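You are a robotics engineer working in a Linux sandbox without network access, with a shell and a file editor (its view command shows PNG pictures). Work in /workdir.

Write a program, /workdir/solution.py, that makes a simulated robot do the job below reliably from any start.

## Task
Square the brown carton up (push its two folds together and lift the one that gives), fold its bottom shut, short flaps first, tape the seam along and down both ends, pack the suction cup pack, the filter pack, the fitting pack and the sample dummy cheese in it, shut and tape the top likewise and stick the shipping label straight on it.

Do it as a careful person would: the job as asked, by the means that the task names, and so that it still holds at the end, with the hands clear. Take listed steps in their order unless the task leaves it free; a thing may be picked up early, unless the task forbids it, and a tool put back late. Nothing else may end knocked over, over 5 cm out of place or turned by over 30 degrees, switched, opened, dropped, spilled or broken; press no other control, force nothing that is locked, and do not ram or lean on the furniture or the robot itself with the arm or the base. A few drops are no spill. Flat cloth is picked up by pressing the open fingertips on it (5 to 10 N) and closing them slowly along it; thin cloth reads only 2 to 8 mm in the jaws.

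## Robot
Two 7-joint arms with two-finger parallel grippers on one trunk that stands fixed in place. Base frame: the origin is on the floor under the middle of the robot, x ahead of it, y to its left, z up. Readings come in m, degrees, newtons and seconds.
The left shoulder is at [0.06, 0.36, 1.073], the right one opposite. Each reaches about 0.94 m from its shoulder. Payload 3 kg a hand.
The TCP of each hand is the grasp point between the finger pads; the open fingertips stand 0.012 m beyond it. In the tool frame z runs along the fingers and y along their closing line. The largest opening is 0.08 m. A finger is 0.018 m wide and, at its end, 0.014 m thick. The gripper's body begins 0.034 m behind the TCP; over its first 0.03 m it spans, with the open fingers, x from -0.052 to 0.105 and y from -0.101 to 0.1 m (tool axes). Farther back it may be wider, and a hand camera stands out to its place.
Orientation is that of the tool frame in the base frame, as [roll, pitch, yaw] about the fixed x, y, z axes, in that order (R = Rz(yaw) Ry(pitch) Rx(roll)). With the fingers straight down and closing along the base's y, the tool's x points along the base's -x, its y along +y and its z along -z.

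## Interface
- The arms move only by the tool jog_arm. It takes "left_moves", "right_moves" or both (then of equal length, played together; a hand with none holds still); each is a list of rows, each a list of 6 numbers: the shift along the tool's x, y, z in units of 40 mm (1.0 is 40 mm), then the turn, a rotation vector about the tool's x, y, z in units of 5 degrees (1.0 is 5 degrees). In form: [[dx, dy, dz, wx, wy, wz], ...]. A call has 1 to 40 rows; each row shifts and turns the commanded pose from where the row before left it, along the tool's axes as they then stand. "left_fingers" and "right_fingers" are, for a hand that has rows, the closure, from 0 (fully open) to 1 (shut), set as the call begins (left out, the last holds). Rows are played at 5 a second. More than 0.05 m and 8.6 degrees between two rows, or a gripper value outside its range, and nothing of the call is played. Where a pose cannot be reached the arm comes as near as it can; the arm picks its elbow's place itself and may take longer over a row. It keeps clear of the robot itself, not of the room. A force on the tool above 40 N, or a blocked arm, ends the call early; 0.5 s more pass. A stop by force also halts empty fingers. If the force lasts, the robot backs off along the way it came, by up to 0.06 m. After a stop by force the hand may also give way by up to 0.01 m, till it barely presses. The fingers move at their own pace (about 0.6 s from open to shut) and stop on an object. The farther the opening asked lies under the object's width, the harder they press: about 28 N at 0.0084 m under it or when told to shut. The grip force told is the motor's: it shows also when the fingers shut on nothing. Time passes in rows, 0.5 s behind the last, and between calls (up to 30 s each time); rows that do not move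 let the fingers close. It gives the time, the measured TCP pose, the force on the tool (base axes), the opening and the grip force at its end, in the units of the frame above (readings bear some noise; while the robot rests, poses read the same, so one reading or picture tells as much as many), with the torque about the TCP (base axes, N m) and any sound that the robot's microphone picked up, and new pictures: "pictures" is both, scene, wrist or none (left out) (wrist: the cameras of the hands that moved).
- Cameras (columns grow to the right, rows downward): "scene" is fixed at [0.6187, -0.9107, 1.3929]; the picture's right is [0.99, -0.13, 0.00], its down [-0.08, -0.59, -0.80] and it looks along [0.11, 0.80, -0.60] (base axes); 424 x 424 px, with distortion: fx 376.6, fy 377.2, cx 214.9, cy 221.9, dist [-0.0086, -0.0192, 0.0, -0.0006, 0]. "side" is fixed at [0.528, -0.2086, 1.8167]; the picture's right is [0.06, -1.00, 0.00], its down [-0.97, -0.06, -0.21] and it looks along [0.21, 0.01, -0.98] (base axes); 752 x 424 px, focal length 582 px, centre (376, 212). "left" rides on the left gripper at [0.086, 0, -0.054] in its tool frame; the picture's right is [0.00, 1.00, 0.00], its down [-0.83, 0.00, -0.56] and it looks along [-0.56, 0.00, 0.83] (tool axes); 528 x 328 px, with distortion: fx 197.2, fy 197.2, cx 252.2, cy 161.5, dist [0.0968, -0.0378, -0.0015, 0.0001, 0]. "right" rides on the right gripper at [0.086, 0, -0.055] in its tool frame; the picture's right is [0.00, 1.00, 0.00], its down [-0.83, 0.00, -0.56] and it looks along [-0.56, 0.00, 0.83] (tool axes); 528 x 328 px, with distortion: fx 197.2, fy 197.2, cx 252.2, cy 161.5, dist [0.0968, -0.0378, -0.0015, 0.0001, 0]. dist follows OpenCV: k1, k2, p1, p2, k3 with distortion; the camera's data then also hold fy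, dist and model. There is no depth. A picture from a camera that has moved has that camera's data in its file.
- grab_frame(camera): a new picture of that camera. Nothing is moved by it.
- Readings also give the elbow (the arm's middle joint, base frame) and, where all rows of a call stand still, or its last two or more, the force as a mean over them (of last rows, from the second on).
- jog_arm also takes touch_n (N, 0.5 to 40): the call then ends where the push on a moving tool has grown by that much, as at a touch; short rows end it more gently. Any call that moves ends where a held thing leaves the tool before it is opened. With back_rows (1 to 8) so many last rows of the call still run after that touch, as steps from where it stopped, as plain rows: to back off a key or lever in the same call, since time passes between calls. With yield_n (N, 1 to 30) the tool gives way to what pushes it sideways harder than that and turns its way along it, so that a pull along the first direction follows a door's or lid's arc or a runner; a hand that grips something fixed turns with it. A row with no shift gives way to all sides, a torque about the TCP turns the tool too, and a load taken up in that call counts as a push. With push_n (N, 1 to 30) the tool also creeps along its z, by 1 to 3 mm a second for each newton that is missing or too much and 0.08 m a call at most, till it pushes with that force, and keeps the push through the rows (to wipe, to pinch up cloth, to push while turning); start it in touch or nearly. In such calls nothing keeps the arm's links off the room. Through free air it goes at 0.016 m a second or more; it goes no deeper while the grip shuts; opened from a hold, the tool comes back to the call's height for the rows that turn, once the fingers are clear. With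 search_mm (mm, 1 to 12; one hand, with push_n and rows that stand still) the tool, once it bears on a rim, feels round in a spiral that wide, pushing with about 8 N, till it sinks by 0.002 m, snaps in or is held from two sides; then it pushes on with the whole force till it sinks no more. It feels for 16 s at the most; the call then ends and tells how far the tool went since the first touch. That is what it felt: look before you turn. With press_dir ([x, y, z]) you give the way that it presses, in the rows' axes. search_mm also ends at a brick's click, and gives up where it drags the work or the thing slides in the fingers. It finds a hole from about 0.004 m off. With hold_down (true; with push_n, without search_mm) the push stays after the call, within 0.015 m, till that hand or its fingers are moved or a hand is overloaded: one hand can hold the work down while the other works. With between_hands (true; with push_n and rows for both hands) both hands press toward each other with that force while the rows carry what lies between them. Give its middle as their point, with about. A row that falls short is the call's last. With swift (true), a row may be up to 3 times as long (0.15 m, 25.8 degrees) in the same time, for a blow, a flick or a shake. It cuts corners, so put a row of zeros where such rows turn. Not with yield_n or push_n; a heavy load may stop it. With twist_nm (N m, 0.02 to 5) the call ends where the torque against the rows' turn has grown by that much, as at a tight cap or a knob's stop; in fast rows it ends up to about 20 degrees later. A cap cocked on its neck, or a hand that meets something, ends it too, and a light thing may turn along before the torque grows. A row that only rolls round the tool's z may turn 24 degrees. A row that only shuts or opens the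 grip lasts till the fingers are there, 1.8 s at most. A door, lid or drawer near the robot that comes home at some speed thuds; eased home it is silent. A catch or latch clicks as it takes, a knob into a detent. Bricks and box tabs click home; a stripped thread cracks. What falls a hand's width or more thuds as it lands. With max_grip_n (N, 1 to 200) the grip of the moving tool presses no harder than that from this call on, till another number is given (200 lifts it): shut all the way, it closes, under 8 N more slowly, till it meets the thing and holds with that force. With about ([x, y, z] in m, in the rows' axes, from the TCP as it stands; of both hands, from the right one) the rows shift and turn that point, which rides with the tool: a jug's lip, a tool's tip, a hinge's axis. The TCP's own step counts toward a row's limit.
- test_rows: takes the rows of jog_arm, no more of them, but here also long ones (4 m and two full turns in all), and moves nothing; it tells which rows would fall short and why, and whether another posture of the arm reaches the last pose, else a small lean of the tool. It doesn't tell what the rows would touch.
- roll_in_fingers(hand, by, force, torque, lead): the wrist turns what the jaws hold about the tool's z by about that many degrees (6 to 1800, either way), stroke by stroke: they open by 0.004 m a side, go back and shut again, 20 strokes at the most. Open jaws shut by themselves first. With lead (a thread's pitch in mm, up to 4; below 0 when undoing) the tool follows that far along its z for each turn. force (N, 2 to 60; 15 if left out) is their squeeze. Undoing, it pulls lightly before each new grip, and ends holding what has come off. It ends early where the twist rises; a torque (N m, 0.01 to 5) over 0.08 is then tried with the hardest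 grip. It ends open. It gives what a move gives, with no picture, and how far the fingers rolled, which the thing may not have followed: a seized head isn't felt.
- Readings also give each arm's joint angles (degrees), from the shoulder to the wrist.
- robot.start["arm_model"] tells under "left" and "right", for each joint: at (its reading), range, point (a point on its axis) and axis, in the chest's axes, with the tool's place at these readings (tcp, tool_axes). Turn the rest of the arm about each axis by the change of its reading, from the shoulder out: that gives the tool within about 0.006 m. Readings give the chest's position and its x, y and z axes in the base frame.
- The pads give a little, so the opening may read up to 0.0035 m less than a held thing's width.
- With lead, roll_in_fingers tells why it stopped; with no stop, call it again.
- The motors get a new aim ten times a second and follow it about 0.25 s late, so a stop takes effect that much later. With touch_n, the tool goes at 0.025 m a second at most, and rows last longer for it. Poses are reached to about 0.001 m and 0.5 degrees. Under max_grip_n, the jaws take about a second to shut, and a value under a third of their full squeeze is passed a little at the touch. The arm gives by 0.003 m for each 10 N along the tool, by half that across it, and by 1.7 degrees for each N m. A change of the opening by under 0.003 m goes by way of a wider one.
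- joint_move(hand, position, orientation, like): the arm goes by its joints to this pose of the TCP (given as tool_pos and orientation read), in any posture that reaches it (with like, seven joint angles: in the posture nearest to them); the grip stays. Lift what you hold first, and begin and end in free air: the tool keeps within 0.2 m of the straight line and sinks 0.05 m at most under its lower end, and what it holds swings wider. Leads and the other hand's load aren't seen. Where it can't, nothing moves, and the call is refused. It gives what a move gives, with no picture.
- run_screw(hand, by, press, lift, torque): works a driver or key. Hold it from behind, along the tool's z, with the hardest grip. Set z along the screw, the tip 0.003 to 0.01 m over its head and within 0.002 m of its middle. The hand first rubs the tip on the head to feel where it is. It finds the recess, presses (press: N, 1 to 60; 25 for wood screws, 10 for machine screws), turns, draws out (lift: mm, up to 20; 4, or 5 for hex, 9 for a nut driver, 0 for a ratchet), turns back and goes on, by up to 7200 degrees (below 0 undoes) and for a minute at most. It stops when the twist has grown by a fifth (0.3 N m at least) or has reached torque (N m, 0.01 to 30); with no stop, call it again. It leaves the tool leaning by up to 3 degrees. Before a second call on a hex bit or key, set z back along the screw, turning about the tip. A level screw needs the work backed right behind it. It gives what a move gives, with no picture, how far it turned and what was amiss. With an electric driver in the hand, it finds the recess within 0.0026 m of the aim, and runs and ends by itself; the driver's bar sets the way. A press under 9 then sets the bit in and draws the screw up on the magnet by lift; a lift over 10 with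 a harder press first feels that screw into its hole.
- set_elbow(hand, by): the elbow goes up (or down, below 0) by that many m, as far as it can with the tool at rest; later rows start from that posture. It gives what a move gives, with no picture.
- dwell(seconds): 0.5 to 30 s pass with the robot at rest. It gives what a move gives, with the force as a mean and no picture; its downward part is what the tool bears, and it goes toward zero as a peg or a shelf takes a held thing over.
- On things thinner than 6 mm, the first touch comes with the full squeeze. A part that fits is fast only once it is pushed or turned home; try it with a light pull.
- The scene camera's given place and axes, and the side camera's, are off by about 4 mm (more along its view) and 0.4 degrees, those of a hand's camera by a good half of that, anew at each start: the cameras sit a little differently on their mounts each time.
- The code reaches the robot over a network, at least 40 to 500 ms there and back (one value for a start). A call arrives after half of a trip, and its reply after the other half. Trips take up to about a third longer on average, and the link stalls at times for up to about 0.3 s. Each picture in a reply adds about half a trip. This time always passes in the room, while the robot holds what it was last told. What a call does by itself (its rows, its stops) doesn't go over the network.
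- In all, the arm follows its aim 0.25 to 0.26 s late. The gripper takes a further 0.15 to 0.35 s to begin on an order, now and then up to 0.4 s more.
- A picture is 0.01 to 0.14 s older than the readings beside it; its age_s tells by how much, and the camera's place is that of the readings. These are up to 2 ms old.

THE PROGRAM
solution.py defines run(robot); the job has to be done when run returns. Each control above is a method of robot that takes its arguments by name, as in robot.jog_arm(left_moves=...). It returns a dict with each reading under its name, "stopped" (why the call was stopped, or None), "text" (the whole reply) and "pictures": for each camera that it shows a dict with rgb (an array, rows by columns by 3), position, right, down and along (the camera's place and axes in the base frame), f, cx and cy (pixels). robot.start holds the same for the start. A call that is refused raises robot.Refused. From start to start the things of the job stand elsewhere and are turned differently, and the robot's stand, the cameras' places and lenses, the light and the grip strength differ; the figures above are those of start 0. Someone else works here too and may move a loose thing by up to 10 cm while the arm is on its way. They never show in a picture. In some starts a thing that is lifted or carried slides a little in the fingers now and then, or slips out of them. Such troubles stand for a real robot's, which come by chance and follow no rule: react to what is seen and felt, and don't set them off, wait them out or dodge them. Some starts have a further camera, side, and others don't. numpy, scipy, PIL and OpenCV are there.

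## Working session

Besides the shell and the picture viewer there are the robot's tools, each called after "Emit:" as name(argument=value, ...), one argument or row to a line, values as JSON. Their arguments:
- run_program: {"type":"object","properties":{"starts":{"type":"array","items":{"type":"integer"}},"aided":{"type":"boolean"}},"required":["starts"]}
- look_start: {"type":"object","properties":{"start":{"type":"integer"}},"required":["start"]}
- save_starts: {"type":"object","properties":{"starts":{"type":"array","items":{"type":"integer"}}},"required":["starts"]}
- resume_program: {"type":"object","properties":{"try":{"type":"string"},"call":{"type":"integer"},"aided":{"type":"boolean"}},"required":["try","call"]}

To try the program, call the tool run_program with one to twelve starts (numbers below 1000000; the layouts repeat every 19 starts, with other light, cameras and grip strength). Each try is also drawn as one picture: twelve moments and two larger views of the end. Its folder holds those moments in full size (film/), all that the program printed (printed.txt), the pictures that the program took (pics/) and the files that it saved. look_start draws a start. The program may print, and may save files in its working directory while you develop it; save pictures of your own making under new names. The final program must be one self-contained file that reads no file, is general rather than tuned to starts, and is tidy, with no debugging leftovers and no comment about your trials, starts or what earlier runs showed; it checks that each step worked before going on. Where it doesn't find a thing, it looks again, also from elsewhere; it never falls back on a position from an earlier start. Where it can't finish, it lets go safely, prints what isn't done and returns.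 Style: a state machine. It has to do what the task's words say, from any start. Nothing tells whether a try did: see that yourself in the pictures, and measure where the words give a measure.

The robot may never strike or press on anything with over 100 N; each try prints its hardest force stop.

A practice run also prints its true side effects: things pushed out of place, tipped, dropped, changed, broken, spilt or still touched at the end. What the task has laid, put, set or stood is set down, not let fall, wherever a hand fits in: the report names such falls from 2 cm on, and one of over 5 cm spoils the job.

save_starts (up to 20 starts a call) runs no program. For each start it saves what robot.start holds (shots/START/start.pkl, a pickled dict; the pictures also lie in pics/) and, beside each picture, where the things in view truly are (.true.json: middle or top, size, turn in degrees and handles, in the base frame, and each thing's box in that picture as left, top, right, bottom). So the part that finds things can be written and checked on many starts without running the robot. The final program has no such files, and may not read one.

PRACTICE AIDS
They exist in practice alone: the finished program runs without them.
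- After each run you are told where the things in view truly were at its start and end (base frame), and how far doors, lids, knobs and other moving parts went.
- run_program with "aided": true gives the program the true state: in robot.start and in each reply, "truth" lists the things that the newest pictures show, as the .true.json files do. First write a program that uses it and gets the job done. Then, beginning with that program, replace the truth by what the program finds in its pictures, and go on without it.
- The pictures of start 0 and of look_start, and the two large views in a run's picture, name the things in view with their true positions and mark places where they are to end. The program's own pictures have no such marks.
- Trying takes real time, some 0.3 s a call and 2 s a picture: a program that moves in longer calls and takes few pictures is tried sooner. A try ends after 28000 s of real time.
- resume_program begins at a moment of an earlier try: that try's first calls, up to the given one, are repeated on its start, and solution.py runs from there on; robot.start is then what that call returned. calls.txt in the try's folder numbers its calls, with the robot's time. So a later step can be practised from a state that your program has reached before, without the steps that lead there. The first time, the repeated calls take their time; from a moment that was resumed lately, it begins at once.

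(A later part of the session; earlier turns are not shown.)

```bash
cd /workdir; cat src/p2_shot.py src/p3_find.py
```

```text
# ---------------------------------------------------------------- pictures

def level_grid(centre, half, pitch):
    """Points of a level grid, x growing along its rows and y along its columns."""
    xs, ys = (pitch * np.arange(-round(h / pitch), round(h / pitch) + 1) for h in half)
    return np.asarray(centre, float) + xs[None, :, None] * X + ys[:, None, None] * Y


class Shot:
    """A picture from a hand's camera, white-balanced on the wooden table top."""

    WOOD = np.array([200.0, 152.0, 95.0])
    # log(red / green), log(blue / green) and how far they may stray
    TINTS = {"wood": (0.27, -0.45, 0.17), "plain": (0.0, -0.06, 0.25), "green": (-0.55, -0.4, 0.42),
             "blue": (-0.42, 0.42, 0.42), "orange": (0.56, -1.1, 0.42)}

    # The camera's drawn place and axes in the tool frame, and the outline (right, down; mm) that it would see
    # of an open finger's black pad at PAD_DEPTH.
    PLACE, AXES = np.array([0.0857, 0.0, -0.0546]), np.array([[0, 1, 0], [-0.827, 0, -0.562], [-0.562, 0, 0.827]])
    PAD = np.array([(48.3, 26.9), (37.9, 27.1), (37.4, 29.0), (37.9, 30.9), (36.3, 31.5), (35.8, 34.6), (36.4, 40.2),
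                    (39.2, 42.6), (38.4, 44.7), (40.5, 51.0), (49.1, 51.3), (54.8, 40.9), (56.0, 40.7)])
    PAD_DEPTH = 0.095

    def __init__(self, picture, tool, mount=(0.0, 0.0, 0.0)):
        """mount: how far the camera sits from its drawn place, along its own axes."""
        self.mount = np.asarray(mount, float)
        self.eye = tool.p + tool.R @ (self.PLACE + self.mount @ self.AXES)
        self.axes = np.array([picture[k] for k in ("right", "down", "along")], float)
        self.focal = np.array([picture["f"], picture.get("fy", picture["f"])], float)
        self.centre = np.array([picture["cx"], picture["cy"]], float) - 0.5
        self.distortion = list(picture.get("dist", [0.0] * 5))
        self.rgb = np.asarray(picture["rgb"], np.float32)
        self.seen = self._beside_fingers()
        self.colour = self.rgb
        self._maps = {}

    def _lens(self, local):
        depth = np.maximum(local[..., 2], 1e-3)
        x, y = local[..., 0] / depth, local[..., 1] / depth
        k1, k2, p1, p2, k3 = self.distortion
        r = np.minimum(x * x + y * y, 2.6)
        radial = 1 + k1 * r + k2 * r * r + k3 * r ** 3
        bent = [x * radial + 2 * p1 * x * y + p2 * (r + 2 * x * x), y * radial + p1 * (r + 2 * y * y) + 2 * p2 * x * y]
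        return np.stack(bent, -1) * self.focal + self.centre

    def pixels(self, points):
        return self._lens((np.asarray(points, float) - self.eye) @ self.axes.T)

    def _beside_fingers(self):
        """1 where the picture is not hidden by the hand's own open fingers."""
        seen = np.ones(self.rgb.shape[:2], np.float32)
        outlines = [[(0.036, 0.015), (0.058, 0.015), (0.036, -0.012), (0.062, -0.012)],
                    [(0.04, -0.005), (0.06, -0.005), (0.05, -0.05), (0.1, -0.05)]]
        for side in (1, -1):
            for outline in outlines:
                corners = np.array([(x, side * y, z) for x in (-0.012, 0.012) for y, z in outline])
                pixels = self._lens((corners - self.PLACE) @ self.AXES.T - self.mount)
                cv2.fillConvexPoly(seen, cv2.convexHull(np.round(pixels).astype(np.int32)), 0)
        return seen

    def _pad(self, side, mount):
        return self._lens(np.column_stack([self.PAD * (side, 1) / 1000, [self.PAD_DEPTH] * len(self.PAD)]) - mount)

    def find_mount(self, other):
        """Where the camera really sits, from where the open fingers' pads show in this picture and another."""
        def slopes(image):
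            image = cv2.GaussianBlur(image.astype(np.float32), (0, 0), 1.0)
            return np.dstack([cv2.Sobel(image, cv2.CV_32F, 1, 0), cv2.Sobel(image, cv2.CV_32F, 0, 1)])

        picture = slopes(np.sqrt(np.maximum(self.rgb, other.rgb).mean(axis=2)))
        mount = np.zeros(3)
        for reach in (24, 5):
            middles = []
            for side in (1, -1):
                outline = self._pad(side, mount)
                corner = np.floor(outline.min(axis=0)).astype(int) - 5
                width, height = np.ceil(outline.max(axis=0)).astype(int) + 6 - corner
                drawn = np.ones((8 * height, 8 * width), np.float32)
                cv2.fillPoly(drawn, [np.round(8 * (outline - corner) + 3.5).astype(np.int32)], 0)
                window = picture[corner[1] - reach:, corner[0] - reach:][:height + 2 * reach, :width + 2 * reach]
                match = cv2.matchTemplate(window, slopes(cv2.resize(drawn, (width, height), interpolation=cv2.INTER_AREA)),
                                          cv2.TM_CCORR)
                peak = cv2.minMaxLoc(cv2.resize(match, None, fx=8, fy=8, interpolation=cv2.INTER_CUBIC))[3]
                middles.append(outline.mean(axis=0) + (np.array(peak) - 3.5) / 8 - reach)
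            mount = least_squares(lambda m: np.ravel([self._pad(side, m).mean(axis=0) - middle for side, middle
                                                      in zip((1, -1), middles)]), mount, x_scale=0.001).x
        return mount

    def sample(self, image, points):
        """The image's values at these points in space (an array of rows by columns by 3); 0 outside."""
        uv = np.clip(self.pixels(points), -9, 9999).astype(np.float32)
        return cv2.remap(image, uv[..., 0], uv[..., 1], cv2.INTER_LINEAR, borderValue=0)

    def wood(self, table):
        """The colour that this picture gives the table top."""
        points = level_grid((0.74, -0.23, table), (0.16, 0.47), 0.005)
        rgb = self.sample(self.rgb, points)[self.sample(self.seen, points) > 0.99]
        warm = (rgb[:, 0] > 1.05 * rgb[:, 1]) & (rgb[:, 1] > 1.15 * rgb[:, 2]) & (rgb[:, 1] > 50)
        return np.median(rgb[warm], axis=0) if warm.sum() > 200 else self.WOOD

    def balance(self, wood):
        self.colour = self.rgb * (self.WOOD / wood).astype(np.float32)
        return self

    def map(self, name):
        """How much, from 0 to 1, each pixel is of this kind."""
        if name not in self._maps:
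            logs = np.log(cv2.GaussianBlur(self.colour, (0, 0), 0.5) + 4)
            grey = logs.mean(axis=2)
            if name in self.TINTS:
                red, blue, spread = self.TINTS[name]
                stray = np.hypot(logs[..., 0] - logs[..., 1] - red, logs[..., 2] - logs[..., 1] - blue)
                kind = np.exp(-(stray / spread) ** 4) * np.clip((grey - np.log(22)) / 0.5, 0, 1)
            elif name == "white":
                kind = self.map("plain") * np.clip((np.exp(grey) - 70) / 90, 0, 1)
            elif name == "black":
                kind = np.clip((110 - np.exp(logs[..., 0])) / 40, 0, 1) * (1 - self.map("wood"))
            else:
                around = cv2.morphologyEx(grey, cv2.MORPH_CLOSE, np.ones((9, 9), np.uint8))
                on_card = np.clip(3 * cv2.blur(self.map("wood"), (17, 17)) - 1.2, 0, 1)
                kind = np.clip((around - grey - 0.06) / 0.4, 0, 1) * on_card
            self._maps[name] = (kind * self.seen).astype(np.float32)
        return self._maps[name]


# ---------------------------------------------------------------- finding things that lie on the table

class Place(NamedTuple):
    """Where a thing lies: its middle on the table top and the heading of its long axis."""
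    p: np.ndarray
    yaw: float
    score: float = 0.0

    @property
    def along(self):
        return heading(self.yaw)

    @property
    def across(self):
        return heading(self.yaw + 90)

    def at(self, a, b=0.0, h=0.0):
        return self.p + a * self.along + b * self.across + h * Z

    def outside(self, points, half):
        """How far these points are outside a rectangle with these half sides round the thing."""
        d = np.asarray(points)[..., :2] - self.p[:2]
        a, b = np.abs(d @ self.along[:2]) - half[0], np.abs(d @ self.across[:2]) - half[1]
        return np.hypot(np.maximum(a, 0), np.maximum(b, 0)) + np.minimum(np.maximum(a, b), 0)


class Stencil:
    """Draws soft-edged shapes, in a thing's own axes, on a level grid."""

    def __init__(self, reach, pitch, yaw):
        grid = level_grid((0, 0, 0), (reach, reach), pitch)
        self.a, self.b, self.pitch = grid @ heading(yaw), grid @ heading(yaw + 90), pitch

    def box(self, half_a, half_b, a=0.0, b=0.0):
        inside = [np.clip(0.5 + (half - np.abs(d)) / self.pitch, 0, 1) for half, d in
                  ((half_a, self.a - a), (half_b, self.b - b))]
        return inside[0] * inside[1]

    def disc(self, radius):
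        return np.clip(0.5 + (radius - np.hypot(self.a, self.b)) / self.pitch, 0, 1)


class Pattern(NamedTuple):
    """How a thing looks from above: draw gives (kind of pixel, weight, shape) for its parts."""
    height: float
    reach: float
    yaws: tuple
    least: float
    draw: object

    def _best(self, shot, centre, half, pitch, yaws):
        rim = round(self.reach / pitch) * pitch
        half = [round(h / pitch) * pitch for h in half]
        grid, views, scores = level_grid(centre + self.height * Z, np.add(half, rim), pitch), {}, []
        for yaw in yaws:
            kernels = {}
            for kind, weight, shape in self.draw(Stencil(self.reach, pitch, yaw)):
                kernels[kind] = kernels.get(kind, 0) + weight * shape / shape.sum()
            for kind in kernels.keys() - views.keys():
                views[kind] = shot.sample(shot.map(kind), grid)
            score = sum(cv2.matchTemplate(views[kind], kernel.astype(np.float32), cv2.TM_CCORR)
                        for kind, kernel in kernels.items())
            _, top, _, (column, row) = cv2.minMaxLoc(score)
            scores.append(Place(centre + (column * pitch - half[0]) * X + (row * pitch - half[1]) * Y, yaw, top))
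        return max(scores, key=lambda place: place.score)

    def find(self, shots, centre, half, yaws=None):
        """The best match in these pictures within half (x, y) of centre, or None."""
        first, last, step = yaws or self.yaws
        coarse = [(self._best(shot, centre, half, 0.003, np.arange(first, last + 1e-6, step)), shot) for shot in shots]
        place, shot = max(coarse, key=lambda pair: pair[0].score)
        spread = np.linspace(-step, step, 13) if last > first else [0]
        place = self._best(shot, place.p, (0.007, 0.007), 0.001, place.yaw + np.array(spread))
        return place if place.score >= self.least else None


class Item(NamedTuple):
    """A thing to pack: its look, and how far below its top and aside of its middle it is held for that."""
    name: str
    size: tuple
    pattern: Pattern
    depth: float
    aside: float

    @property
    def half(self):
        return self.size[0] / 2, self.size[1] / 2

    @property
    def spans(self):
        return [(-half, half) for half in self.half]

    @property
    def round(self):
        return self.size[0] == self.size[1]


def pack(name, size, tint, depth):
    """A coloured box with a white label on its top."""
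    def draw(s):
        label = s.box(0.45 * size[0], 0.29 * size[1])
        border = s.box(size[0] / 2, size[1] / 2) - label
        around = s.box(size[0] / 2 + 0.03, size[1] / 2 + 0.03) - s.box(size[0] / 2 + 0.02, size[1] / 2 + 0.02)
        return [(tint, 0.5, border), ("plain", -0.5, border), ("plain", 0.5, label), (tint, -0.5, label),
                ("wood", -0.15, label), ("plain", -0.2, around)]
    return Item(name, size, Pattern(size[2], 0.075, (0, 170, 10), 0.42, draw), depth, 0.006)


def draw_cheese(s):
    sticker, rind = s.disc(0.015), s.disc(0.021) - s.disc(0.015)
    return [("blue", 0.55, sticker), ("blue", -0.5, rind), ("plain", 0.45, rind),
            ("blue", -0.8, s.disc(0.04) - s.disc(0.024))]


def draw_flat_carton(s):
    slots = s.box(0.003, 0.037, -0.0305, 0.085) + s.box(0.003, 0.037, -0.0305, -0.085)
    lettering = s.box(0.076, 0.008, 0.0745, 0.008)
    sheet = s.box(0.17, 0.115)
    return [("line", 1.0, slots), ("line", 1.0, lettering), ("line", -2.0, sheet), ("wood", 0.3, sheet),
            ("line", -0.5, s.box(0.003, 0.035, -0.0305))]


def draw_label(s):
    paper, margin = s.box(0.057, 0.038), s.box(0.057, 0.038) - s.box(0.049, 0.032)
    around = s.box(0.065, 0.046) - paper
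    feeder = (s.box(0.047, 0.052, 0.02) - s.box(0.047, 0.04, 0.02))
    return [("white", 0.2, paper), ("white", 0.5, margin), ("white", -0.6, around), ("black", 0.3, feeder)]


def draw_hub(s):
    hub, roll = s.disc(0.037), s.disc(0.053) - s.disc(0.039)
    return [("blue", 0.55, hub), ("blue", -0.5, roll), ("orange", 0.45, roll)]


def draw_handle(s):
    handle = s.box(0.058, 0.012)
    return [("blue", 1.0, handle), ("blue", -0.8, s.box(0.07, 0.03, -0.012) - s.box(0.06, 0.012, -0.002))]


CHEESE = Pattern(0.036, 0.042, (0, 0, 1), 0.42, draw_cheese)
ITEMS = (pack("suction cup pack", (0.075, 0.046, 0.036), "green", 0.01),
         pack("filter pack", (0.062, 0.042, 0.040), "blue", 0.011),
         pack("fitting pack", (0.070, 0.044, 0.028), "orange", 0.015),
         Item("sample dummy cheese", (0.05, 0.05, 0.036), CHEESE, 0.02, 0.0))
FLAT_CARTON = Pattern(0.011, 0.21, (-170, -10, 4), 0.98, draw_flat_carton)
LABEL = Pattern(0.075, 0.09, (-80, 80, 8), 0.5, draw_label)
HUB = Pattern(0.056, 0.055, (0, 0, 1), 0.45, draw_hub)
HANDLE = Pattern(0.04, 0.09, (-60, 60, 6), 0.4, draw_handle)



def find_gun(shots, centre, half):
    """The tape gun: the middle of its handle and the heading from there to its head."""
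    hub = HUB.find(shots, centre, half)
    handle = hub and HANDLE.find(shots, hub.p - 0.11 * X, (0.06, 0.11))
    if not handle or abs(norm(hub.p - handle.p) - 0.13) > 0.025:
        return None
    gun = Place(hub.p, azimuth(hub.p - handle.p) - 12)
    return Place(gun.at(-0.128, -0.027), gun.yaw, hub.score)
```

```bash
cd /workdir; cat src/p5_plan.py
```

```text
# ---------------------------------------------------------------- planning room for the work

class Solid(NamedTuple):
    """An upright block that stands for something which the hands must keep off."""
    place: Place
    half: tuple
    top: float

    def gap(self, points):
        beside, above = self.place.outside(points, self.half), np.asarray(points)[..., 2] - self.top
        return np.hypot(np.maximum(beside, 0), np.maximum(above, 0)) + np.minimum(np.maximum(beside, above), 0)


def block(place, a, b, top):
    """A solid that spans the ranges a and b in the axes of place."""
    return Solid(Place(place.at(np.mean(a), np.mean(b)), place.yaw), (np.ptp(a) / 2, np.ptp(b) / 2), top)


def footprint(place, a, b, pitch=0.01):
    """Points that cover the ranges a and b in the axes of place."""
    along, across = (np.linspace(*r, int(np.ceil(np.ptp(r) / pitch)) + 1) for r in (a, b))
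    return (place.p + along[:, None, None] * place.along + across[None, :, None] * place.across).reshape(-1, 3)


def hand_points(pose, opening):
    """Points on the fingers, the gripper's body, its camera and the wrist."""
    finger = ((0.0, TIP), (0.014, TIP), (0.016, -0.01), (0.033, -0.034))
    points = [(x, s * (opening / 2 + y), z) for x in (-0.009, 0.009) for s in (1, -1) for y, z in finger]
    points += [(x, y, z) for x in (-0.032, 0.032) for y in np.linspace(-0.101, 0.101, 9) for z in (-0.034, -0.09)]
    points += [(x, y, z) for x in (-0.052, 0.06, 0.085, 0.105) for y in (-0.024, 0.024) for z in (-0.035, -0.07)]
    points += [(0.05 * cos(k), 0.05 * sin(k), z) for k in range(0, 360, 60) for z in (-0.13, -0.19)]
    return pose.p[..., None, :] + np.array(points) @ np.swapaxes(pose.R, -1, -2)


class Grip(NamedTuple):
    """A way to hold an item: pinched at this width or, with no width, pressed on from above to be slid."""
    hand: str
    pose: Pose
    width: float

    @property
    def opening(self):
        return min(self.width + 0.022, OPENING) if self.width else 0.004

    def moved(self, old, new):
        """The same grip on the item when it lies at new instead of old."""
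        return self._replace(pose=self.pose.turned(rot(Z, wrap(new.yaw - old.yaw, 180)), old.p).shifted(new.p - old.p))


class Site:
    """What is known of the table: its outline, what stands on it and where there is room."""

    MIDDLE, HALF, PITCH = (0.8, -0.25), (0.4, 0.8), 0.005
    SHEET = ((-0.18, 0.18), (-0.124, 0.124))

    def __init__(self, arms, table, shots, items, carton, gun, label):
        self.arms, self.table = arms, table
        self.items, self.carton, self.gun, self.label = items, carton, gun, label
        self.grid = level_grid((*self.MIDDLE, table), self.HALF, self.PITCH)
        wood = (np.max([s.sample(s.map("wood"), self.grid) for s in shots], axis=0) > 0.4).astype(np.uint8)
        wood = cv2.morphologyEx(wood, cv2.MORPH_OPEN, np.ones((3, 3), np.uint8))
        _, labels, stats, _ = cv2.connectedComponentsWithStats(wood)
        top = np.zeros_like(wood)
        outline = cv2.convexHull(cv2.findNonZero((labels == 1 + stats[1:, cv2.CC_STAT_AREA].argmax()).astype(np.uint8)))
        cv2.fillConvexPoly(top, outline, 1)
        self.inset = self._distance(top)
        middle = np.abs(self.grid[:, 0, 1] + 0.2) < 0.15
        self.edge = float(np.median(self.grid[0, top[middle].argmax(axis=1), 0]))
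        strange = (wood == 0) & (self.grid[..., 0] > self.edge + 0.25)
        for solid in self.fixed() + self.loose():
            strange &= solid.place.outside(self.grid, solid.half) > 0.035
        strange = cv2.morphologyEx(strange.astype(np.uint8), cv2.MORPH_OPEN, np.ones((7, 7), np.uint8))
        self.from_strange = self._distance(1 - strange) - self._distance(strange)

    def _distance(self, mask):
        return self.PITCH * cv2.distanceTransform(mask.astype(np.uint8), cv2.DIST_L2, 5)

    def _lookup(self, image, points):
        cell = np.round((np.asarray(points)[..., :2] - self.grid[0, 0, :2]) / self.PITCH).astype(int)
        return image[np.clip(cell[..., 1], 0, image.shape[0] - 1), np.clip(cell[..., 0], 0, image.shape[1] - 1)]

    def fixed(self):
        """The label feeder and the tape gun."""
        t = self.table
        return [block(self.label, (-0.036, 0.088), (-0.062, 0.062), t + 0.077),
                block(self.label, (-0.058, 0.0), (-0.039, 0.039), t + 0.077),
                block(self.gun, (-0.062, 0.08), (-0.013, 0.013), t + 0.045),
                block(self.gun, (0.078, 0.178), (-0.028, 0.082), t + 0.06),
                block(self.gun, (0.1, 0.156), (-0.028, 0.082), t + 0.06),
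                block(self.gun, (0.17, 0.25), (-0.048, 0.02), t + 0.06)]

    def loose(self, but=None):
        return [Solid(place, item.half, self.table + item.size[2]) for item, place in self.items.items() if item != but]

    def open_box(self, box):
        """The upright carton with its long flaps spread."""
        return [block(box, (-0.11, 0.11), (-0.146, 0.146), self.table + 0.145),
                block(box, (-0.11, 0.11), (-0.08, 0.08), self.table + 0.175)]

    def sheet(self):
        return [block(self.carton, *self.SHEET, self.table + 0.013)]

    def gap(self, points, solids):
        """How far these points are from the solids and from whatever else stands at the back of the table."""
        points = np.asarray(points)
        strange = self._lookup(self.from_strange, points) + 0.4 * np.maximum(points[..., 2] - self.table - 0.03, 0)
        return np.min([strange] + [solid.gap(points) for solid in solids], axis=0)

    def crowding(self, points, margin):
        return float(np.sum(np.maximum(margin - self.gap(points, self.fixed()), 0) ** 2)) * 1e4

    def room(self, hand, poses, opening, solids):
        """The hand's clearance in each of these poses; below 0 also where the arm can't reach it from above."""
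        reached = np.minimum(self.arms.slack(hand, poses), self.arms.slack(hand, poses.up(0.09))) > 0
        reached &= self.arms.roll_margin(hand, poses) > 14
        points = hand_points(Pose(poses.p[reached], poses.R[reached]), opening)
        gaps = np.minimum(self.gap(points, self.fixed() + solids), 4 * (points[..., 2] - self.table - 0.002))
        room = np.full(len(reached), -1.0)
        room[reached] = gaps.min(axis=-1, initial=1.0) - 0.005
        return room

    def work_spot(self):
        """Where the carton is to stand, its seam pointing at the robot."""
        def cost(box):
            points = np.vstack([footprint(box, (-0.11, 0.11), (-0.15, 0.15)),
                                footprint(box, (-0.12, 0.08), (0.15, 0.2)),
                                footprint(box, (-0.11, 0.11), (-0.2, -0.15)),
                                footprint(box, (0.11, 0.17), (-0.06, 0.08))]) + 0.03 * Z
            return self.crowding(points, 0.015) + 400 * (2 * (box.p[0] - 0.695) ** 2 + (box.p[1] + 0.21) ** 2)
        near = max(0.68, self.edge + 0.1)
        return min((Place(np.array([x, y, self.table]), 0.0) for x in near + np.arange(0, 0.031, 0.005)
                    for y in np.arange(-0.25, -0.169, 0.005)), key=cost)

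    def squaring_spot(self):
        """Where the flat carton is to lie so that each hand can get at one of its folds."""
        def cost(sheet):
            points = np.vstack([footprint(sheet, *self.SHEET),
                                footprint(sheet, (-0.23, -0.18), (-0.1, 0.1)) + 0.045 * Z,
                                footprint(sheet, (-0.31, -0.23), (-0.025, 0.025)) + 0.045 * Z,
                                footprint(sheet, (0.18, 0.225), (-0.05, 0.05)),
                                footprint(sheet, (0.18, 0.275), (-0.1, 0.1)) + 0.035 * Z])
            slack = self.arms.slack("left", pointing(sheet.at(-0.175), sheet.along, 90))
            return (self.crowding(points, 0.012) + 1e5 * max(0.012 - slack, 0) ** 2
                    + 200 * (2 * (sheet.p[0] - 0.66) ** 2 + (sheet.p[1] + 0.28) ** 2))
        near = max(0.635, self.edge + 0.055)
        return min((Place(np.array([x, y, self.table]), -90.0) for x in near + np.arange(0, 0.061, 0.01)
                    for y in np.arange(-0.36, -0.199, 0.01)), key=cost)

    def slide_route(self, goal):
        """Places through which the flat carton slides to goal without brushing anything."""
        def route(aside, turned):
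            via = Place((self.carton.p + goal.p) / 2 + aside, self.carton.yaw + turned * (goal.yaw - self.carton.yaw))
            return [Place(a.p + f * (b.p - a.p), a.yaw + f * (b.yaw - a.yaw))
                    for a, b in ((self.carton, via), (via, goal)) for f in np.linspace(0.2, 1, 5)]

        def cost(places):
            length = sum(norm(b.p - a.p) for a, b in zip([self.carton] + places, places))
            over_edge = sum(max(self.edge + 0.05 - place.p[0], 0) for place in places)
            swept = sum(self.crowding(footprint(place, *self.SHEET, 0.015), 0.012) for place in places)
            return swept + 200 * over_edge + 10 * length + abs(places[4].yaw - (self.carton.yaw + goal.yaw) / 2) / 200
        shifts = np.arange(-0.06, 0.061, 0.03)
        return min((route(x * X + y * Y, turned) for x in shifts for y in shifts for turned in (0, 0.5, 1)), key=cost)

    def work_zone(self, box, sheet):
        """The part of the table that squaring, standing up and shutting the carton need."""
        tall = self.table + 1
        return [block(box, (-0.2, 0.2), (-0.2, 0.165), tall),
                block(sheet, (-0.195, 0.2), (-0.135, 0.135), tall),
                block(sheet, (-0.225, 0.0), (-0.065, 0.065), tall),
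                block(sheet, (-0.2, 0.0), (-0.3, -0.1), tall)]

    def _ranked(self, options, solids):
        """The grips that fit out of these (cost, grip), best first."""
        ranked = []
        for hand, opening in sorted({(grip.hand, grip.opening) for _, grip in options}):
            group = [(cost, grip) for cost, grip in options if (grip.hand, grip.opening) == (hand, opening)]
            poses = stack([grip.pose for _, grip in group])
            rooms, margins = self.room(hand, poses, opening, solids), self.arms.roll_margin(hand, poses)
            ranked += [(cost - 1500 * min(room, 0.012) - 0.05 * min(margin, 90), grip)
                       for (cost, grip), room, margin in zip(group, rooms, margins) if room > 0]
        return [grip for _, grip in sorted(ranked, key=lambda pair: pair[0])]

    def pinches(self, item, solids):
        """Ways for either hand to pinch an item where it lies."""
        place, options = self.items[item], []
        for turn in range(0, 360, 20) if item.round else (0, 180) if item.size[0] > 0.065 else (0, 180, 90, 270):
            lengthwise = not item.round and turn % 180 == 90
            way = heading(place.yaw + turn)
            for lean in (0, 10, -10, 18, -18, -26, -34, -42):
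                for depth in (0.02, 0.013):
                    for aside in (0,) if item.round or lengthwise else (0, 0.012, -0.012):
                        pose = pointing(place.at(0, 0, item.size[2] - depth) + aside * way, way, 90 - lean)
                        cost = abs(lean) + 25 * lengthwise + 600 * abs(aside) - 800 * depth
                        options += [(cost, Grip(hand, pose, item.size[0 if lengthwise else 1])) for hand in HANDS]
        return self._ranked(options, self.loose(item) + solids)

    def presses(self, item, solids):
        """Ways for either hand to set a corner of its fingertips on the middle of an item's top."""
        top, options = self.items[item].at(0, 0, item.size[2]), []
        for lean, toward in [(0, 0)] + [(lean, toward) for lean in (12, 22, 32) for toward in range(0, 360, 30)]:
            for spin in range(0, 360, 30):
                R = rot(heading(toward), lean) @ frame(-Z, heading(spin))
                corner = np.array([*(-np.clip(10 * R[2, :2], -1, 1) * (0.009, 0.016)), TIP])
                options += [(lean, Grip(hand, Pose(top - R @ corner, R), 0.0)) for hand in HANDS]
        return self._ranked(options, self.loose(item) + solids)

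    def _packing_poses(self, item, spots, yaws):
        """For each place of an item the upright poses that pinch it across, as packing needs them."""
        turns = np.arange(0, 360, 30) if item.round else np.array([0, 180])
        ways = np.radians(np.asarray(yaws, float)[:, None] + turns)
        ways = np.stack([np.cos(ways), np.sin(ways), 0 * ways], axis=-1)
        points = np.asarray(spots)[:, None] - item.aside * ways + (item.size[2] - item.depth + TIP) * Z
        R = np.stack([-ways, np.cross(Z, ways), 0 * ways - Z], axis=-1)
        return Pose(points.reshape(-1, 3), R.reshape(-1, 3, 3))

    def packing_grip(self, item, box):
        place = self.items[item]
        options = [(0, Grip("right", Pose(p, R), item.size[1]))
                   for p, R in zip(*self._packing_poses(item, [place.p], [place.yaw]))]
        return next(iter(self._ranked(options, self.loose(item) + self.open_box(box))), None)

    def _free_places(self, item, keep_off, turns):
        """Middles and turns with which the item would lie on the table, clear of all else; and its room there."""
        place = self.items[item]
        spots = level_grid((0.72, 0.12, self.table), (0.18, 0.24), 0.012).reshape(-1, 3)
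        spots = spots[self._lookup(self.inset, spots) > item.half[1]]
        found = []
        for turn in turns:
            rims = spots[:, None] + footprint(Place(0 * X, place.yaw + turn), *item.spans, 0.025)
            room = np.minimum(self.gap(rims, self.fixed() + self.loose(item)), self._lookup(self.inset, rims))
            free = np.minimum(room - 0.014, np.min([solid.gap(rims) for solid in keep_off], axis=0)).min(axis=1) > 0
            found.append((spots[free], np.full(free.sum(), turn), room.min(axis=1)[free]))
        return [np.concatenate(part) for part in zip(*found)]

    def carry(self, item, box, keep_off, solids, to_pack):
        """A pinch and a new place for an item: near, and if need be or can be ready for packing."""
        place, others = self.items[item], self.loose(item)
        spots, turns, rooms = self._free_places(item, keep_off, range(-82, 83, 15))
        if not len(spots):
            return None
        poses = self._packing_poses(item, spots, place.yaw + turns)
        opening = Grip("right", None, item.size[1]).opening
        ready = np.minimum(self.room("right", poses, opening, others + self.open_box(box)) - 0.004,
                           self.arms.slack("right", poses.up(0.09)) - 0.006).reshape(len(spots), -1).max(axis=1)
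        costs = (np.linalg.norm(spots - place.p, axis=1) + np.abs(turns) / 3000 - 4 * np.minimum(rooms, 0.04)
                 + np.where(ready > 0, -10 * np.minimum(ready, 0.015), 0.4 + 2 * np.maximum(0.08 - spots[:, 1], 0)))
        order = [i for i in np.argsort(costs) if ready[i] > 0 or not to_pack]
        spins = Rotation.from_rotvec(np.radians(turns)[:, None] * Z).as_matrix()
        grips = self.pinches(item, solids)
        for part in (order[:300], order[300:2500]):
            for grip in [g for hand in HANDS for g in [g for g in grips if g.hand == hand][:24:4]] if part else []:
                ends = Pose(spots[part] + spins[part] @ (grip.pose.p - place.p), spins[part] @ grip.pose.R)
                fits = self.room(grip.hand, ends, grip.opening, others + solids) > 0
                if fits.any():
                    best = part[fits.argmax()]
                    return grip, Place(spots[best], place.yaw + turns[best])
        return None

    def slide(self, item, keep_off, solids):
        """A press and a new place for an item that no pinch can take away: nearer to the robot and roomier."""
        place, others = self.items[item], self.fixed() + self.loose(item) + keep_off
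        rim = footprint(place, *item.spans, 0.012)
        least = min(self.gap(rim, others).min() - 0.002, 0.008)
        options = []
        for step in [length * heading(k) for length in (0.05, 0.08, 0.11) for k in range(0, 360, 15)]:
            if all(self.gap(rim + f * step, others).min() > least for f in np.linspace(0.2, 1, 5)):
                room = min(self.gap(rim + step + 0.05 * Z, others).min(), self.gap(rim + step, others).min() + 0.03)
                if self._lookup(self.inset, rim + step).min() > 0.02:
                    options.append((norm(place.p + step - (0.68, 0.1, self.table)) - 2 * min(room, 0.08), step))
        grips = self.presses(item, solids)[:40]
        for _, step in sorted(options, key=lambda option: option[0]):
            for grip in grips:
                way = stack([grip.pose.shifted(f * step) for f in (0.33, 0.67, 1)])
                if self.room(grip.hand, way, grip.opening, self.loose(item) + solids).min() > 0:
                    return grip, Place(place.p + step, place.yaw)
        return None

    def label_grip(self, hand):
        """The pose that pinches the label's overhanging edge from the front."""
        way = self.label.along
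        return Pose(self.label.at(-0.054, 0, 0.081), frame(way * cos(38) - Z * sin(38), SIDE[hand] * self.label.across))

    def label_plan(self, box):
        """The hand that fetches the label, and where the shut carton must stand to leave it room."""
        for shift in np.arange(0, 0.26, 0.02):
            moved = Place(box.p + shift * Y, box.yaw)
            solid = block(moved, (-0.11, 0.11), (-0.08, 0.08), box.p[2] + 0.003)
            for hand in HANDS:
                pose = self.label_grip(hand)
                way = stack([pose, pose.shifted(-0.04 * self.label.along), pose.up(0.06)])
                if self.arms.slack(hand, way).min() > 0.003 and solid.gap(hand_points(way, 0.04)).min() > 0.008:
                    return hand, moved
        raise Setback("no hand can get at the label")
```

```bash
cd /workdir; cat src/dev0.py src/dev1.py build.py lg.sh vt.py; cat exp_square.py
```

```text
# ======== dev shim
import builtins, pickle, base64, time as _time, traceback
_LOG=open('log.txt','w')
np.set_printoptions(precision=4, suppress=True, linewidth=200)
def log(*a,**k): builtins.print(*a,**k,file=_LOG,flush=True)
def print(*a,**k): builtins.print(*a,**k); log('PRINT',*a,**k)
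TRUTH={}
class Spy:
    def __init__(s,r):
        s.r=r; s.start=r.start; s.Refused=r.Refused; s.n=0; s.fresh={}; s.note(r.start); s.pic=0
    def note(s,o):
        t=o.get('truth')
        if t:
            s.fresh={x['name']:x for x in (t['things'] if isinstance(t,dict) else t)}; TRUTH.update(s.fresh)
    def __getattr__(s,name):
        f=getattr(s.r,name)
        def call(**k):
            s.n+=1
            try: o=f(**k)
            except s.r.Refused as e:
                log('#',s.n+BASE,name,'REFUSED',e); raise
            s.note(o)
            if name=='grab_frame':
                p=dict(o['pictures'][k['camera']]); p['truth']=s.fresh if o.get('truth') else {}
                p['rgb']=cv2.imencode('.png',np.ascontiguousarray(p['rgb']))[1]
                p['caller']=[f.name for f in traceback.extract_stack()[-6:-1]]
                h=k['camera']
                if h in HANDS and getattr(s,'job',None):
                    p['tool']=tuple(s.job.arms.pose(h)); p['extra']={'box':s.job.box and tuple(s.job.box),'state':s.state}
                    if h in s.job.mount: p['mount']=s.job.mount[h]; p['wood']=s.job.wood[h]
                pickle.dump(p,open('shot_%03d_%s.pkl'%(s.n+BASE,k['camera']),'wb'))
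                log('#',s.n+BASE,'look',k['camera'],p['caller'][-3:-1]); return o
            if 'time' not in o: return o
            hs=[h for h in HANDS if h+'_moves' in k or k.get('hand')==h] or HANDS
            who=[f for f in traceback.extract_stack()[:-1] if f.name not in ('move','go','grip','press','swing_to')][-1]
            out=f"# {s.n+BASE} {who.name}:{who.lineno} t={o['time']:.0f}"
            for h in hs:
                out+=' %s[%.3f %.3f %.3f] F[%.0f %.0f %.0f] w%.4f q[%s]'%(h[0].upper(),*o[h+'_tool_pos'],*o[h+'_contact_force'],o[h+'_grip_width'],' '.join('%.0f'%q for q in o[h+'_joint angles']))
            for l in o['text'].split('\n'):
                if l.startswith('heard') or 'out of reach' in l: out+=' >>'+l[:200]
            if o['stopped']: out+=' STOP '+('touch' if 'as was asked' in o['stopped'] else o['stopped'][:150])
            log(out); return o
        return call
BASE=0
def angles(arms,cam='scene'):
    arms.robot.fresh={}; arms.robot.grab_frame(camera=cam); new=arms.robot.fresh; c=new.get('brown carton',{})
    log('    truth',c.get('centre'),c.get('yaw'),c.get('tilt'),*sorted(''.join(w[0] for w in k.split()[2:4])+'='+str(round(v['now'])) for k,v in new.items() if 'now' in v))

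# ======== dev harness
import zlib
_orig_find=Pattern.find
def _logged_find(self,shots,centre,half,yaws=None):
    r=_orig_find(self,shots,centre,half,yaws)
    name={id(i.pattern):i.name for i in ITEMS}.get(id(self)) or {id(FLAT_CARTON):'brown carton',id(LABEL):'shipping label'}.get(id(self))
    if name:
        t=TRUTH.get(name)
        if r is None: log('    find',name,'NONE')
        elif t:
            c=np.array(t['centre'])+(.075*heading(t['yaw']) if name=='brown carton' else 0)
            log('    find %s at %.3f %.3f yaw %.0f score %.2f err %.1f %.1f mm %.1f deg'%(name,*r.p[:2],r.yaw,r.score,*(1e3*(r.p-c)[:2]),wrap(r.yaw-t['yaw'],90)))
        else: log('    find %s at %.3f %.3f yaw %.0f score %.2f'%(name,*r.p[:2],r.yaw,r.score))
    return r
Pattern.find=_logged_find
_orig_gun=find_gun
def find_gun(shots,centre,half):
    r=_orig_gun(shots,centre,half); t=TRUTH.get('blue tape gun')
    log('    find gun',r and (r.p,round(r.yaw,1),round(r.score,2)),t and (t.get('handles'),t['yaw'])); return r
def true_box(T,rim):
    f,b=T['brown carton'],T['brown carton back wall']; F,B=np.array(f['centre']),np.array(b['centre'])
    yaw=wrap(f['yaw'],180); d=(B-F)*np.sign(B[1]-F[1]); c=(F+B)/2
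    if 'brown carton left wall' in T: skew=(T['brown carton left wall']['now']-90)*(1 if rim>.88 else -1)
    else: skew=azimuth(d)-90-yaw
    return Place(at_height(c,rim),float(yaw+0)),float(skew)
def flapstr(new):
    c=new.get('brown carton',{})
    return ' '.join([str(c.get('centre')),'yaw',str(c.get('yaw')),'tilt',str(c.get('tilt'))]+sorted(''.join(w[0] for w in k.split()[2:4])+'='+str(round(v['now'])) for k,v in new.items() if 'now' in v))
_real_box=globals().get('find_box')
SPY=[None]
def find_box(shot,box,*a,**k):
    spy=SPY[0]; T=dict(spy.fresh)
    if AIDED_BOX and not('brown carton' in T and 'brown carton back wall' in T):
        spy.grab_frame(camera='scene'); T.update(spy.fresh)
    ok='brown carton' in T and 'brown carton back wall' in T
    t=true_box(T,box.p[2]) if ok else None
    if ok: log('    truebox %s yaw %.1f skew %.1f |'%(t[0].p,t[0].yaw,t[1]),flapstr(T))
    if AIDED_BOX: return t
    r=_real_box(shot,box,*a,**k); log('    box',r); return r
def enc(x):
    if isinstance(x,Item): return ('#item',ITEMS.index(x))
    if isinstance(x,tuple) and hasattr(x,'_fields'): return ('#nt',type(x).__name__,[enc(v) for v in x])
    if isinstance(x,Site): return ('#site',{k:enc(v) for k,v in x.__dict__.items() if k not in('arms','grid')})
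    if isinstance(x,Counter): return ('#cnt',dict(x))
    if isinstance(x,dict): return ('#dict',[(enc(k),enc(v)) for k,v in x.items()])
    if isinstance(x,list): return [enc(v) for v in x]
    if isinstance(x,np.ndarray) and x.size>1000: return x.astype(np.float16)
    return x
def dec(x,job):
    if isinstance(x,tuple) and x and isinstance(x[0],str) and x[0].startswith('#'):
        if x[0]=='#item': return ITEMS[x[1]]
        if x[0]=='#nt': return globals()[x[1]](*[dec(v,job) for v in x[2]])
        if x[0]=='#cnt': return Counter(x[1])
        if x[0]=='#dict': return {dec(k,job):dec(v,job) for k,v in x[1]}
        s=Site.__new__(Site); s.__dict__={k:dec(v,job) for k,v in x[1].items()}; s.arms=job.arms; s.grid=level_grid((*s.MIDDLE,s.table),s.HALF,s.PITCH); return s
    if isinstance(x,list): return [dec(v,job) for v in x]
    if isinstance(x,np.ndarray) and x.dtype==np.float16: return x.astype(np.float32)
    return x
def run(robot):
    global BASE
    spy=SPY[0]=Spy(robot); names=[n for n in STATES]
    def wrapstate(n):
        f=getattr(Job,n)
        def g(self):
            call=spy.n+BASE
            key=n+('_top' if self.upright else '')
            spy.job=self; spy.state=key
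            log('STATE',key,'call',call,'t=%.0f'%self.arms.reply['time'])
            d={k:enc(v) for k,v in self.__dict__.items() if k not in('robot','arms')}
            open('state_%03d_%s.pkl'%(call,key),'wb').write(zlib.compress(pickle.dumps((n,call,d,enc(self.arms.aim)))))
            if key in STOP: return None
            return f(self)
        g.__name__=n; setattr(Job,n,g)
    for n in names: wrapstate(n)
    if RESUME:
        n,BASE,d,aim=pickle.loads(zlib.decompress(base64.b64decode(RESUME)))
        job=Job.__new__(Job); job.robot=spy
        if 'chest position' not in spy.start: spy.start['chest position']=[0,0,1.073]
        fresh=Job(spy); job.__dict__.update(fresh.__dict__); job.__dict__.update({k:dec(v,job) for k,v in d.items()}); job.arms.aim=dec(aim,job)
        job.survey=getattr(job,FIRST or n)
    else: job=Job(spy)
    try: job.run()
    except Exception: log(traceback.format_exc()); raise
    log('END t=%.0f calls %d'%(job.arms.reply['time'],spy.n+BASE))
import sys,re,base64,glob,argparse
ap=argparse.ArgumentParser(); ap.add_argument('--stop',default=''); ap.add_argument('--resume'); ap.add_argument('--first',default=''); ap.add_argument('--truthbox',action='store_true'); ap.add_argument('--final',action='store_true'); ap.add_argument('--extra')
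a=ap.parse_args()
s=''.join(open(f).read() for f in sorted(glob.glob('/workdir/src/p[0-9]_*.py')))
if not a.final:
    job=open('/workdir/src/p6_job.py').read()
    states=sorted(set(re.findall(r'(?:return|else|=) self\.(\w+)(?= if|\n)',job))&set(re.findall(r'def (\w+)\(self\):',job))|{'survey'})
    res=base64.b64encode(open(glob.glob(a.resume)[0],'rb').read()).decode() if a.resume else None
    s+=open('/workdir/src/dev0.py').read()+f"STATES={states!r}\nSTOP={a.stop.split(',')!r}\nFIRST={a.first!r}\nAIDED_BOX={a.truthbox}\nRESUME={res!r}\n"+open('/workdir/src/dev1.py').read()
    if a.extra: s+=open(a.extra).read()
    if a.resume: print('resume',glob.glob(a.resume)[0])
open('/workdir/solution.py','w').write(s); compile(s,'solution.py','exec'); print(len(s.splitlines()),'lines')
#!/bin/bash
# lg.sh run [from-pattern] : compact log
d=$(ls -d /workdir/runs/$1* | tail -1); echo $d
sed -n "/${2:-STATE}/,\$p" $d/log.txt | grep -v ' look ' | sed -e 's/ q\[[^]]*\]//g' -e 's/\[0\./[./g; s/ 0\./ ./g; s/-0\./-./g; s/w0\./w./g' | cut -c1-${3:-190}
import glob,pickle,json,os
for f in ('p1_arms','p2_shot','p3_find'):
    if os.path.exists(f'/workdir/src/{f}.py'): exec(open(f'/workdir/src/{f}.py').read())
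np.set_printoptions(precision=3, suppress=True, linewidth=200)
def truth(s):
    d={}
    for f in sorted(glob.glob(f'/workdir/shots/{s}/pics/*.true.json')):
        for x in json.load(open(f))['things']: d[x['name']]=x
    return d
def starts(): return sorted(int(x) for x in os.listdir('/workdir/shots'))
def alltruth():
    T={}
    for s in starts(): T.setdefault(s%19,{}).update(truth(s))
    return T
def startshots(s,cal=True):
    D=pickle.load(open(f'/workdir/shots/{s}/start.pkl','rb')); d=D['pictures']; out=[]
    for h in HANDS:
        tool=Pose(np.array(D[h+'_tool_pos']),Rotation.from_euler('xyz',D[h+'_orientation'],degrees=True).as_matrix())
        S=Shot(d[h],tool); S=Shot(d[h],tool,S.find_mount(S) if cal else (0,0,0)); out.append(S.balance(S.wood(.74)))
    return out
def load(f):
    p=pickle.load(open(f,'rb')); p['rgb']=cv2.imdecode(p['rgb'],1)
    if 'tool' in p: tool=Pose(*p['tool'])
    else:
        R=np.array([p[k] for k in('right','down','along')]).T@Shot.AXES; tool=Pose(np.array(p['position'])-R@Shot.PLACE,R)
    S=Shot(p,tool,p.get('mount',(0,0,0)))
    if 'mount' not in p: S=Shot(p,tool,S.find_mount(S))
    S.truth=p['truth']; S.caller=p['caller']; S.name=f; S.tool=tool; S.extra=p.get('extra')
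    return S.balance(p['wood'] if 'wood' in p else S.wood(.74))
def gridpts(c,yaw,hx,hy,res):
    a=heading(yaw); b=np.cross(Z,a); xs=np.arange(-hx,hx+1e-9,res); ys=np.arange(hy,-hy-1e-9,-res)
    return np.array(c)+xs[None,:,None]*a+ys[:,None,None]*b
def save(ims,cols,f='/workdir/v/a.png'):
    h=max(i.shape[0] for i in ims); w=max(i.shape[1] for i in ims); W=np.zeros((h*((len(ims)+cols-1)//cols),w*min(cols,len(ims)),3),np.uint8)
    for k,i in enumerate(ims):
        if i.ndim==2: i=np.dstack([i]*3)
        W[k//cols*h:k//cols*h+i.shape[0],k%cols*w:k%cols*w+i.shape[1]]=np.clip(i,0,255)
    cv2.imwrite(f,W[:,:,::-1]); print(W.shape)
def run(robot):
    g=Rig(robot)
    c=g.truth['brown carton']; u=rot(Z,c['yaw'])@X; v=np.cross(Z,u); c0=np.array(c['centre']); c0[2]=.74
    P=lambda a,b,z: c0+a*u+b*v+z*Z
    def RLf(l): t=np.radians(l); return zaxis(-Z*np.cos(t)+u*np.sin(t),-u)
    def RRf(l): t=np.radians(l); return zaxis(-Z*np.cos(t)-u*np.sin(t),-u)
    RL=RLf(0); RR=RRf(20)
    pl=P(-.105-.014,0,.015); pr=P(.255+.022,0,.017)
    g.move(left=[(pl+.12*Z,RL),(pl+.02*Z,RL),(pl,RL)],right=[(pr+.12*Z,RR),(pr+.02*Z,RR),(pr,RR)],lf=.4,rf=.4); g.show('at')
    pd=list(RR.T@-u)
    g.move(right=[(pr,RR)]*12,push_n=9,press_dir=pd); g.cmd['right']=g.meas('right'); brief(g,'touch')
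    pl1,pr1=g.meas('left')[0],g.meas('right')[0]
    A0=pl1+.0095*u; A0[2]=.745; C0=A0+.36*u
    oL=RL.T@(pl1-A0); oR=RR.T@(pr1-C0); print(oL,oR)
    def pose(th,al,lL,lR,pre=0.,shift=0.):
        t,a=np.radians([th,al]); B=A0+(.21+shift)*u
        A=B+.21*(-u*np.cos(a)+Z*np.sin(a)); C=B+.15*(u*np.cos(t-a)+Z*np.sin(t-a))
        d=(C-A)/np.linalg.norm(C-A); A=A+d*pre; C=C-d*pre
        return (A+RLf(lL)@oL,RLf(lL)),(C+RRf(lR)@oR,RRf(lR))
    for k,(th,al,lL,lR) in enumerate([(10,0,0,20),(20,0,0,16),(30,0,0,12),(40,2,3,10),(50,10,10,10),(60,18,16,12),(75,28,22,15),(90,35,28,18),(105,38,34,18),(118,40,40,18),(105,38,34,15),(97,35,30,12),(93,28,28,5),(92,20,28,0)]):
        l,r=pose(th,al,lL,lR,pre=.0015,shift=.0005*max(0,th-40) if k<10 else .039)
        g.move(left=l,right=r,step=.008,ang=3); brief(g,(th,al)); angles(g)
    l,r=g.cmd['left'],g.cmd['right']
    g.move(left=(l[0]-.02*u+.0*Z,l[1]),right=(r[0]+.01*u,r[1]),step=.004); angles(g)
    g.move(left=(l[0]-.04*u+.15*Z,l[1]),right=(r[0]+.04*u+.1*Z,r[1])); angles(g)
    robot.dwell(seconds=10); angles(g)
```

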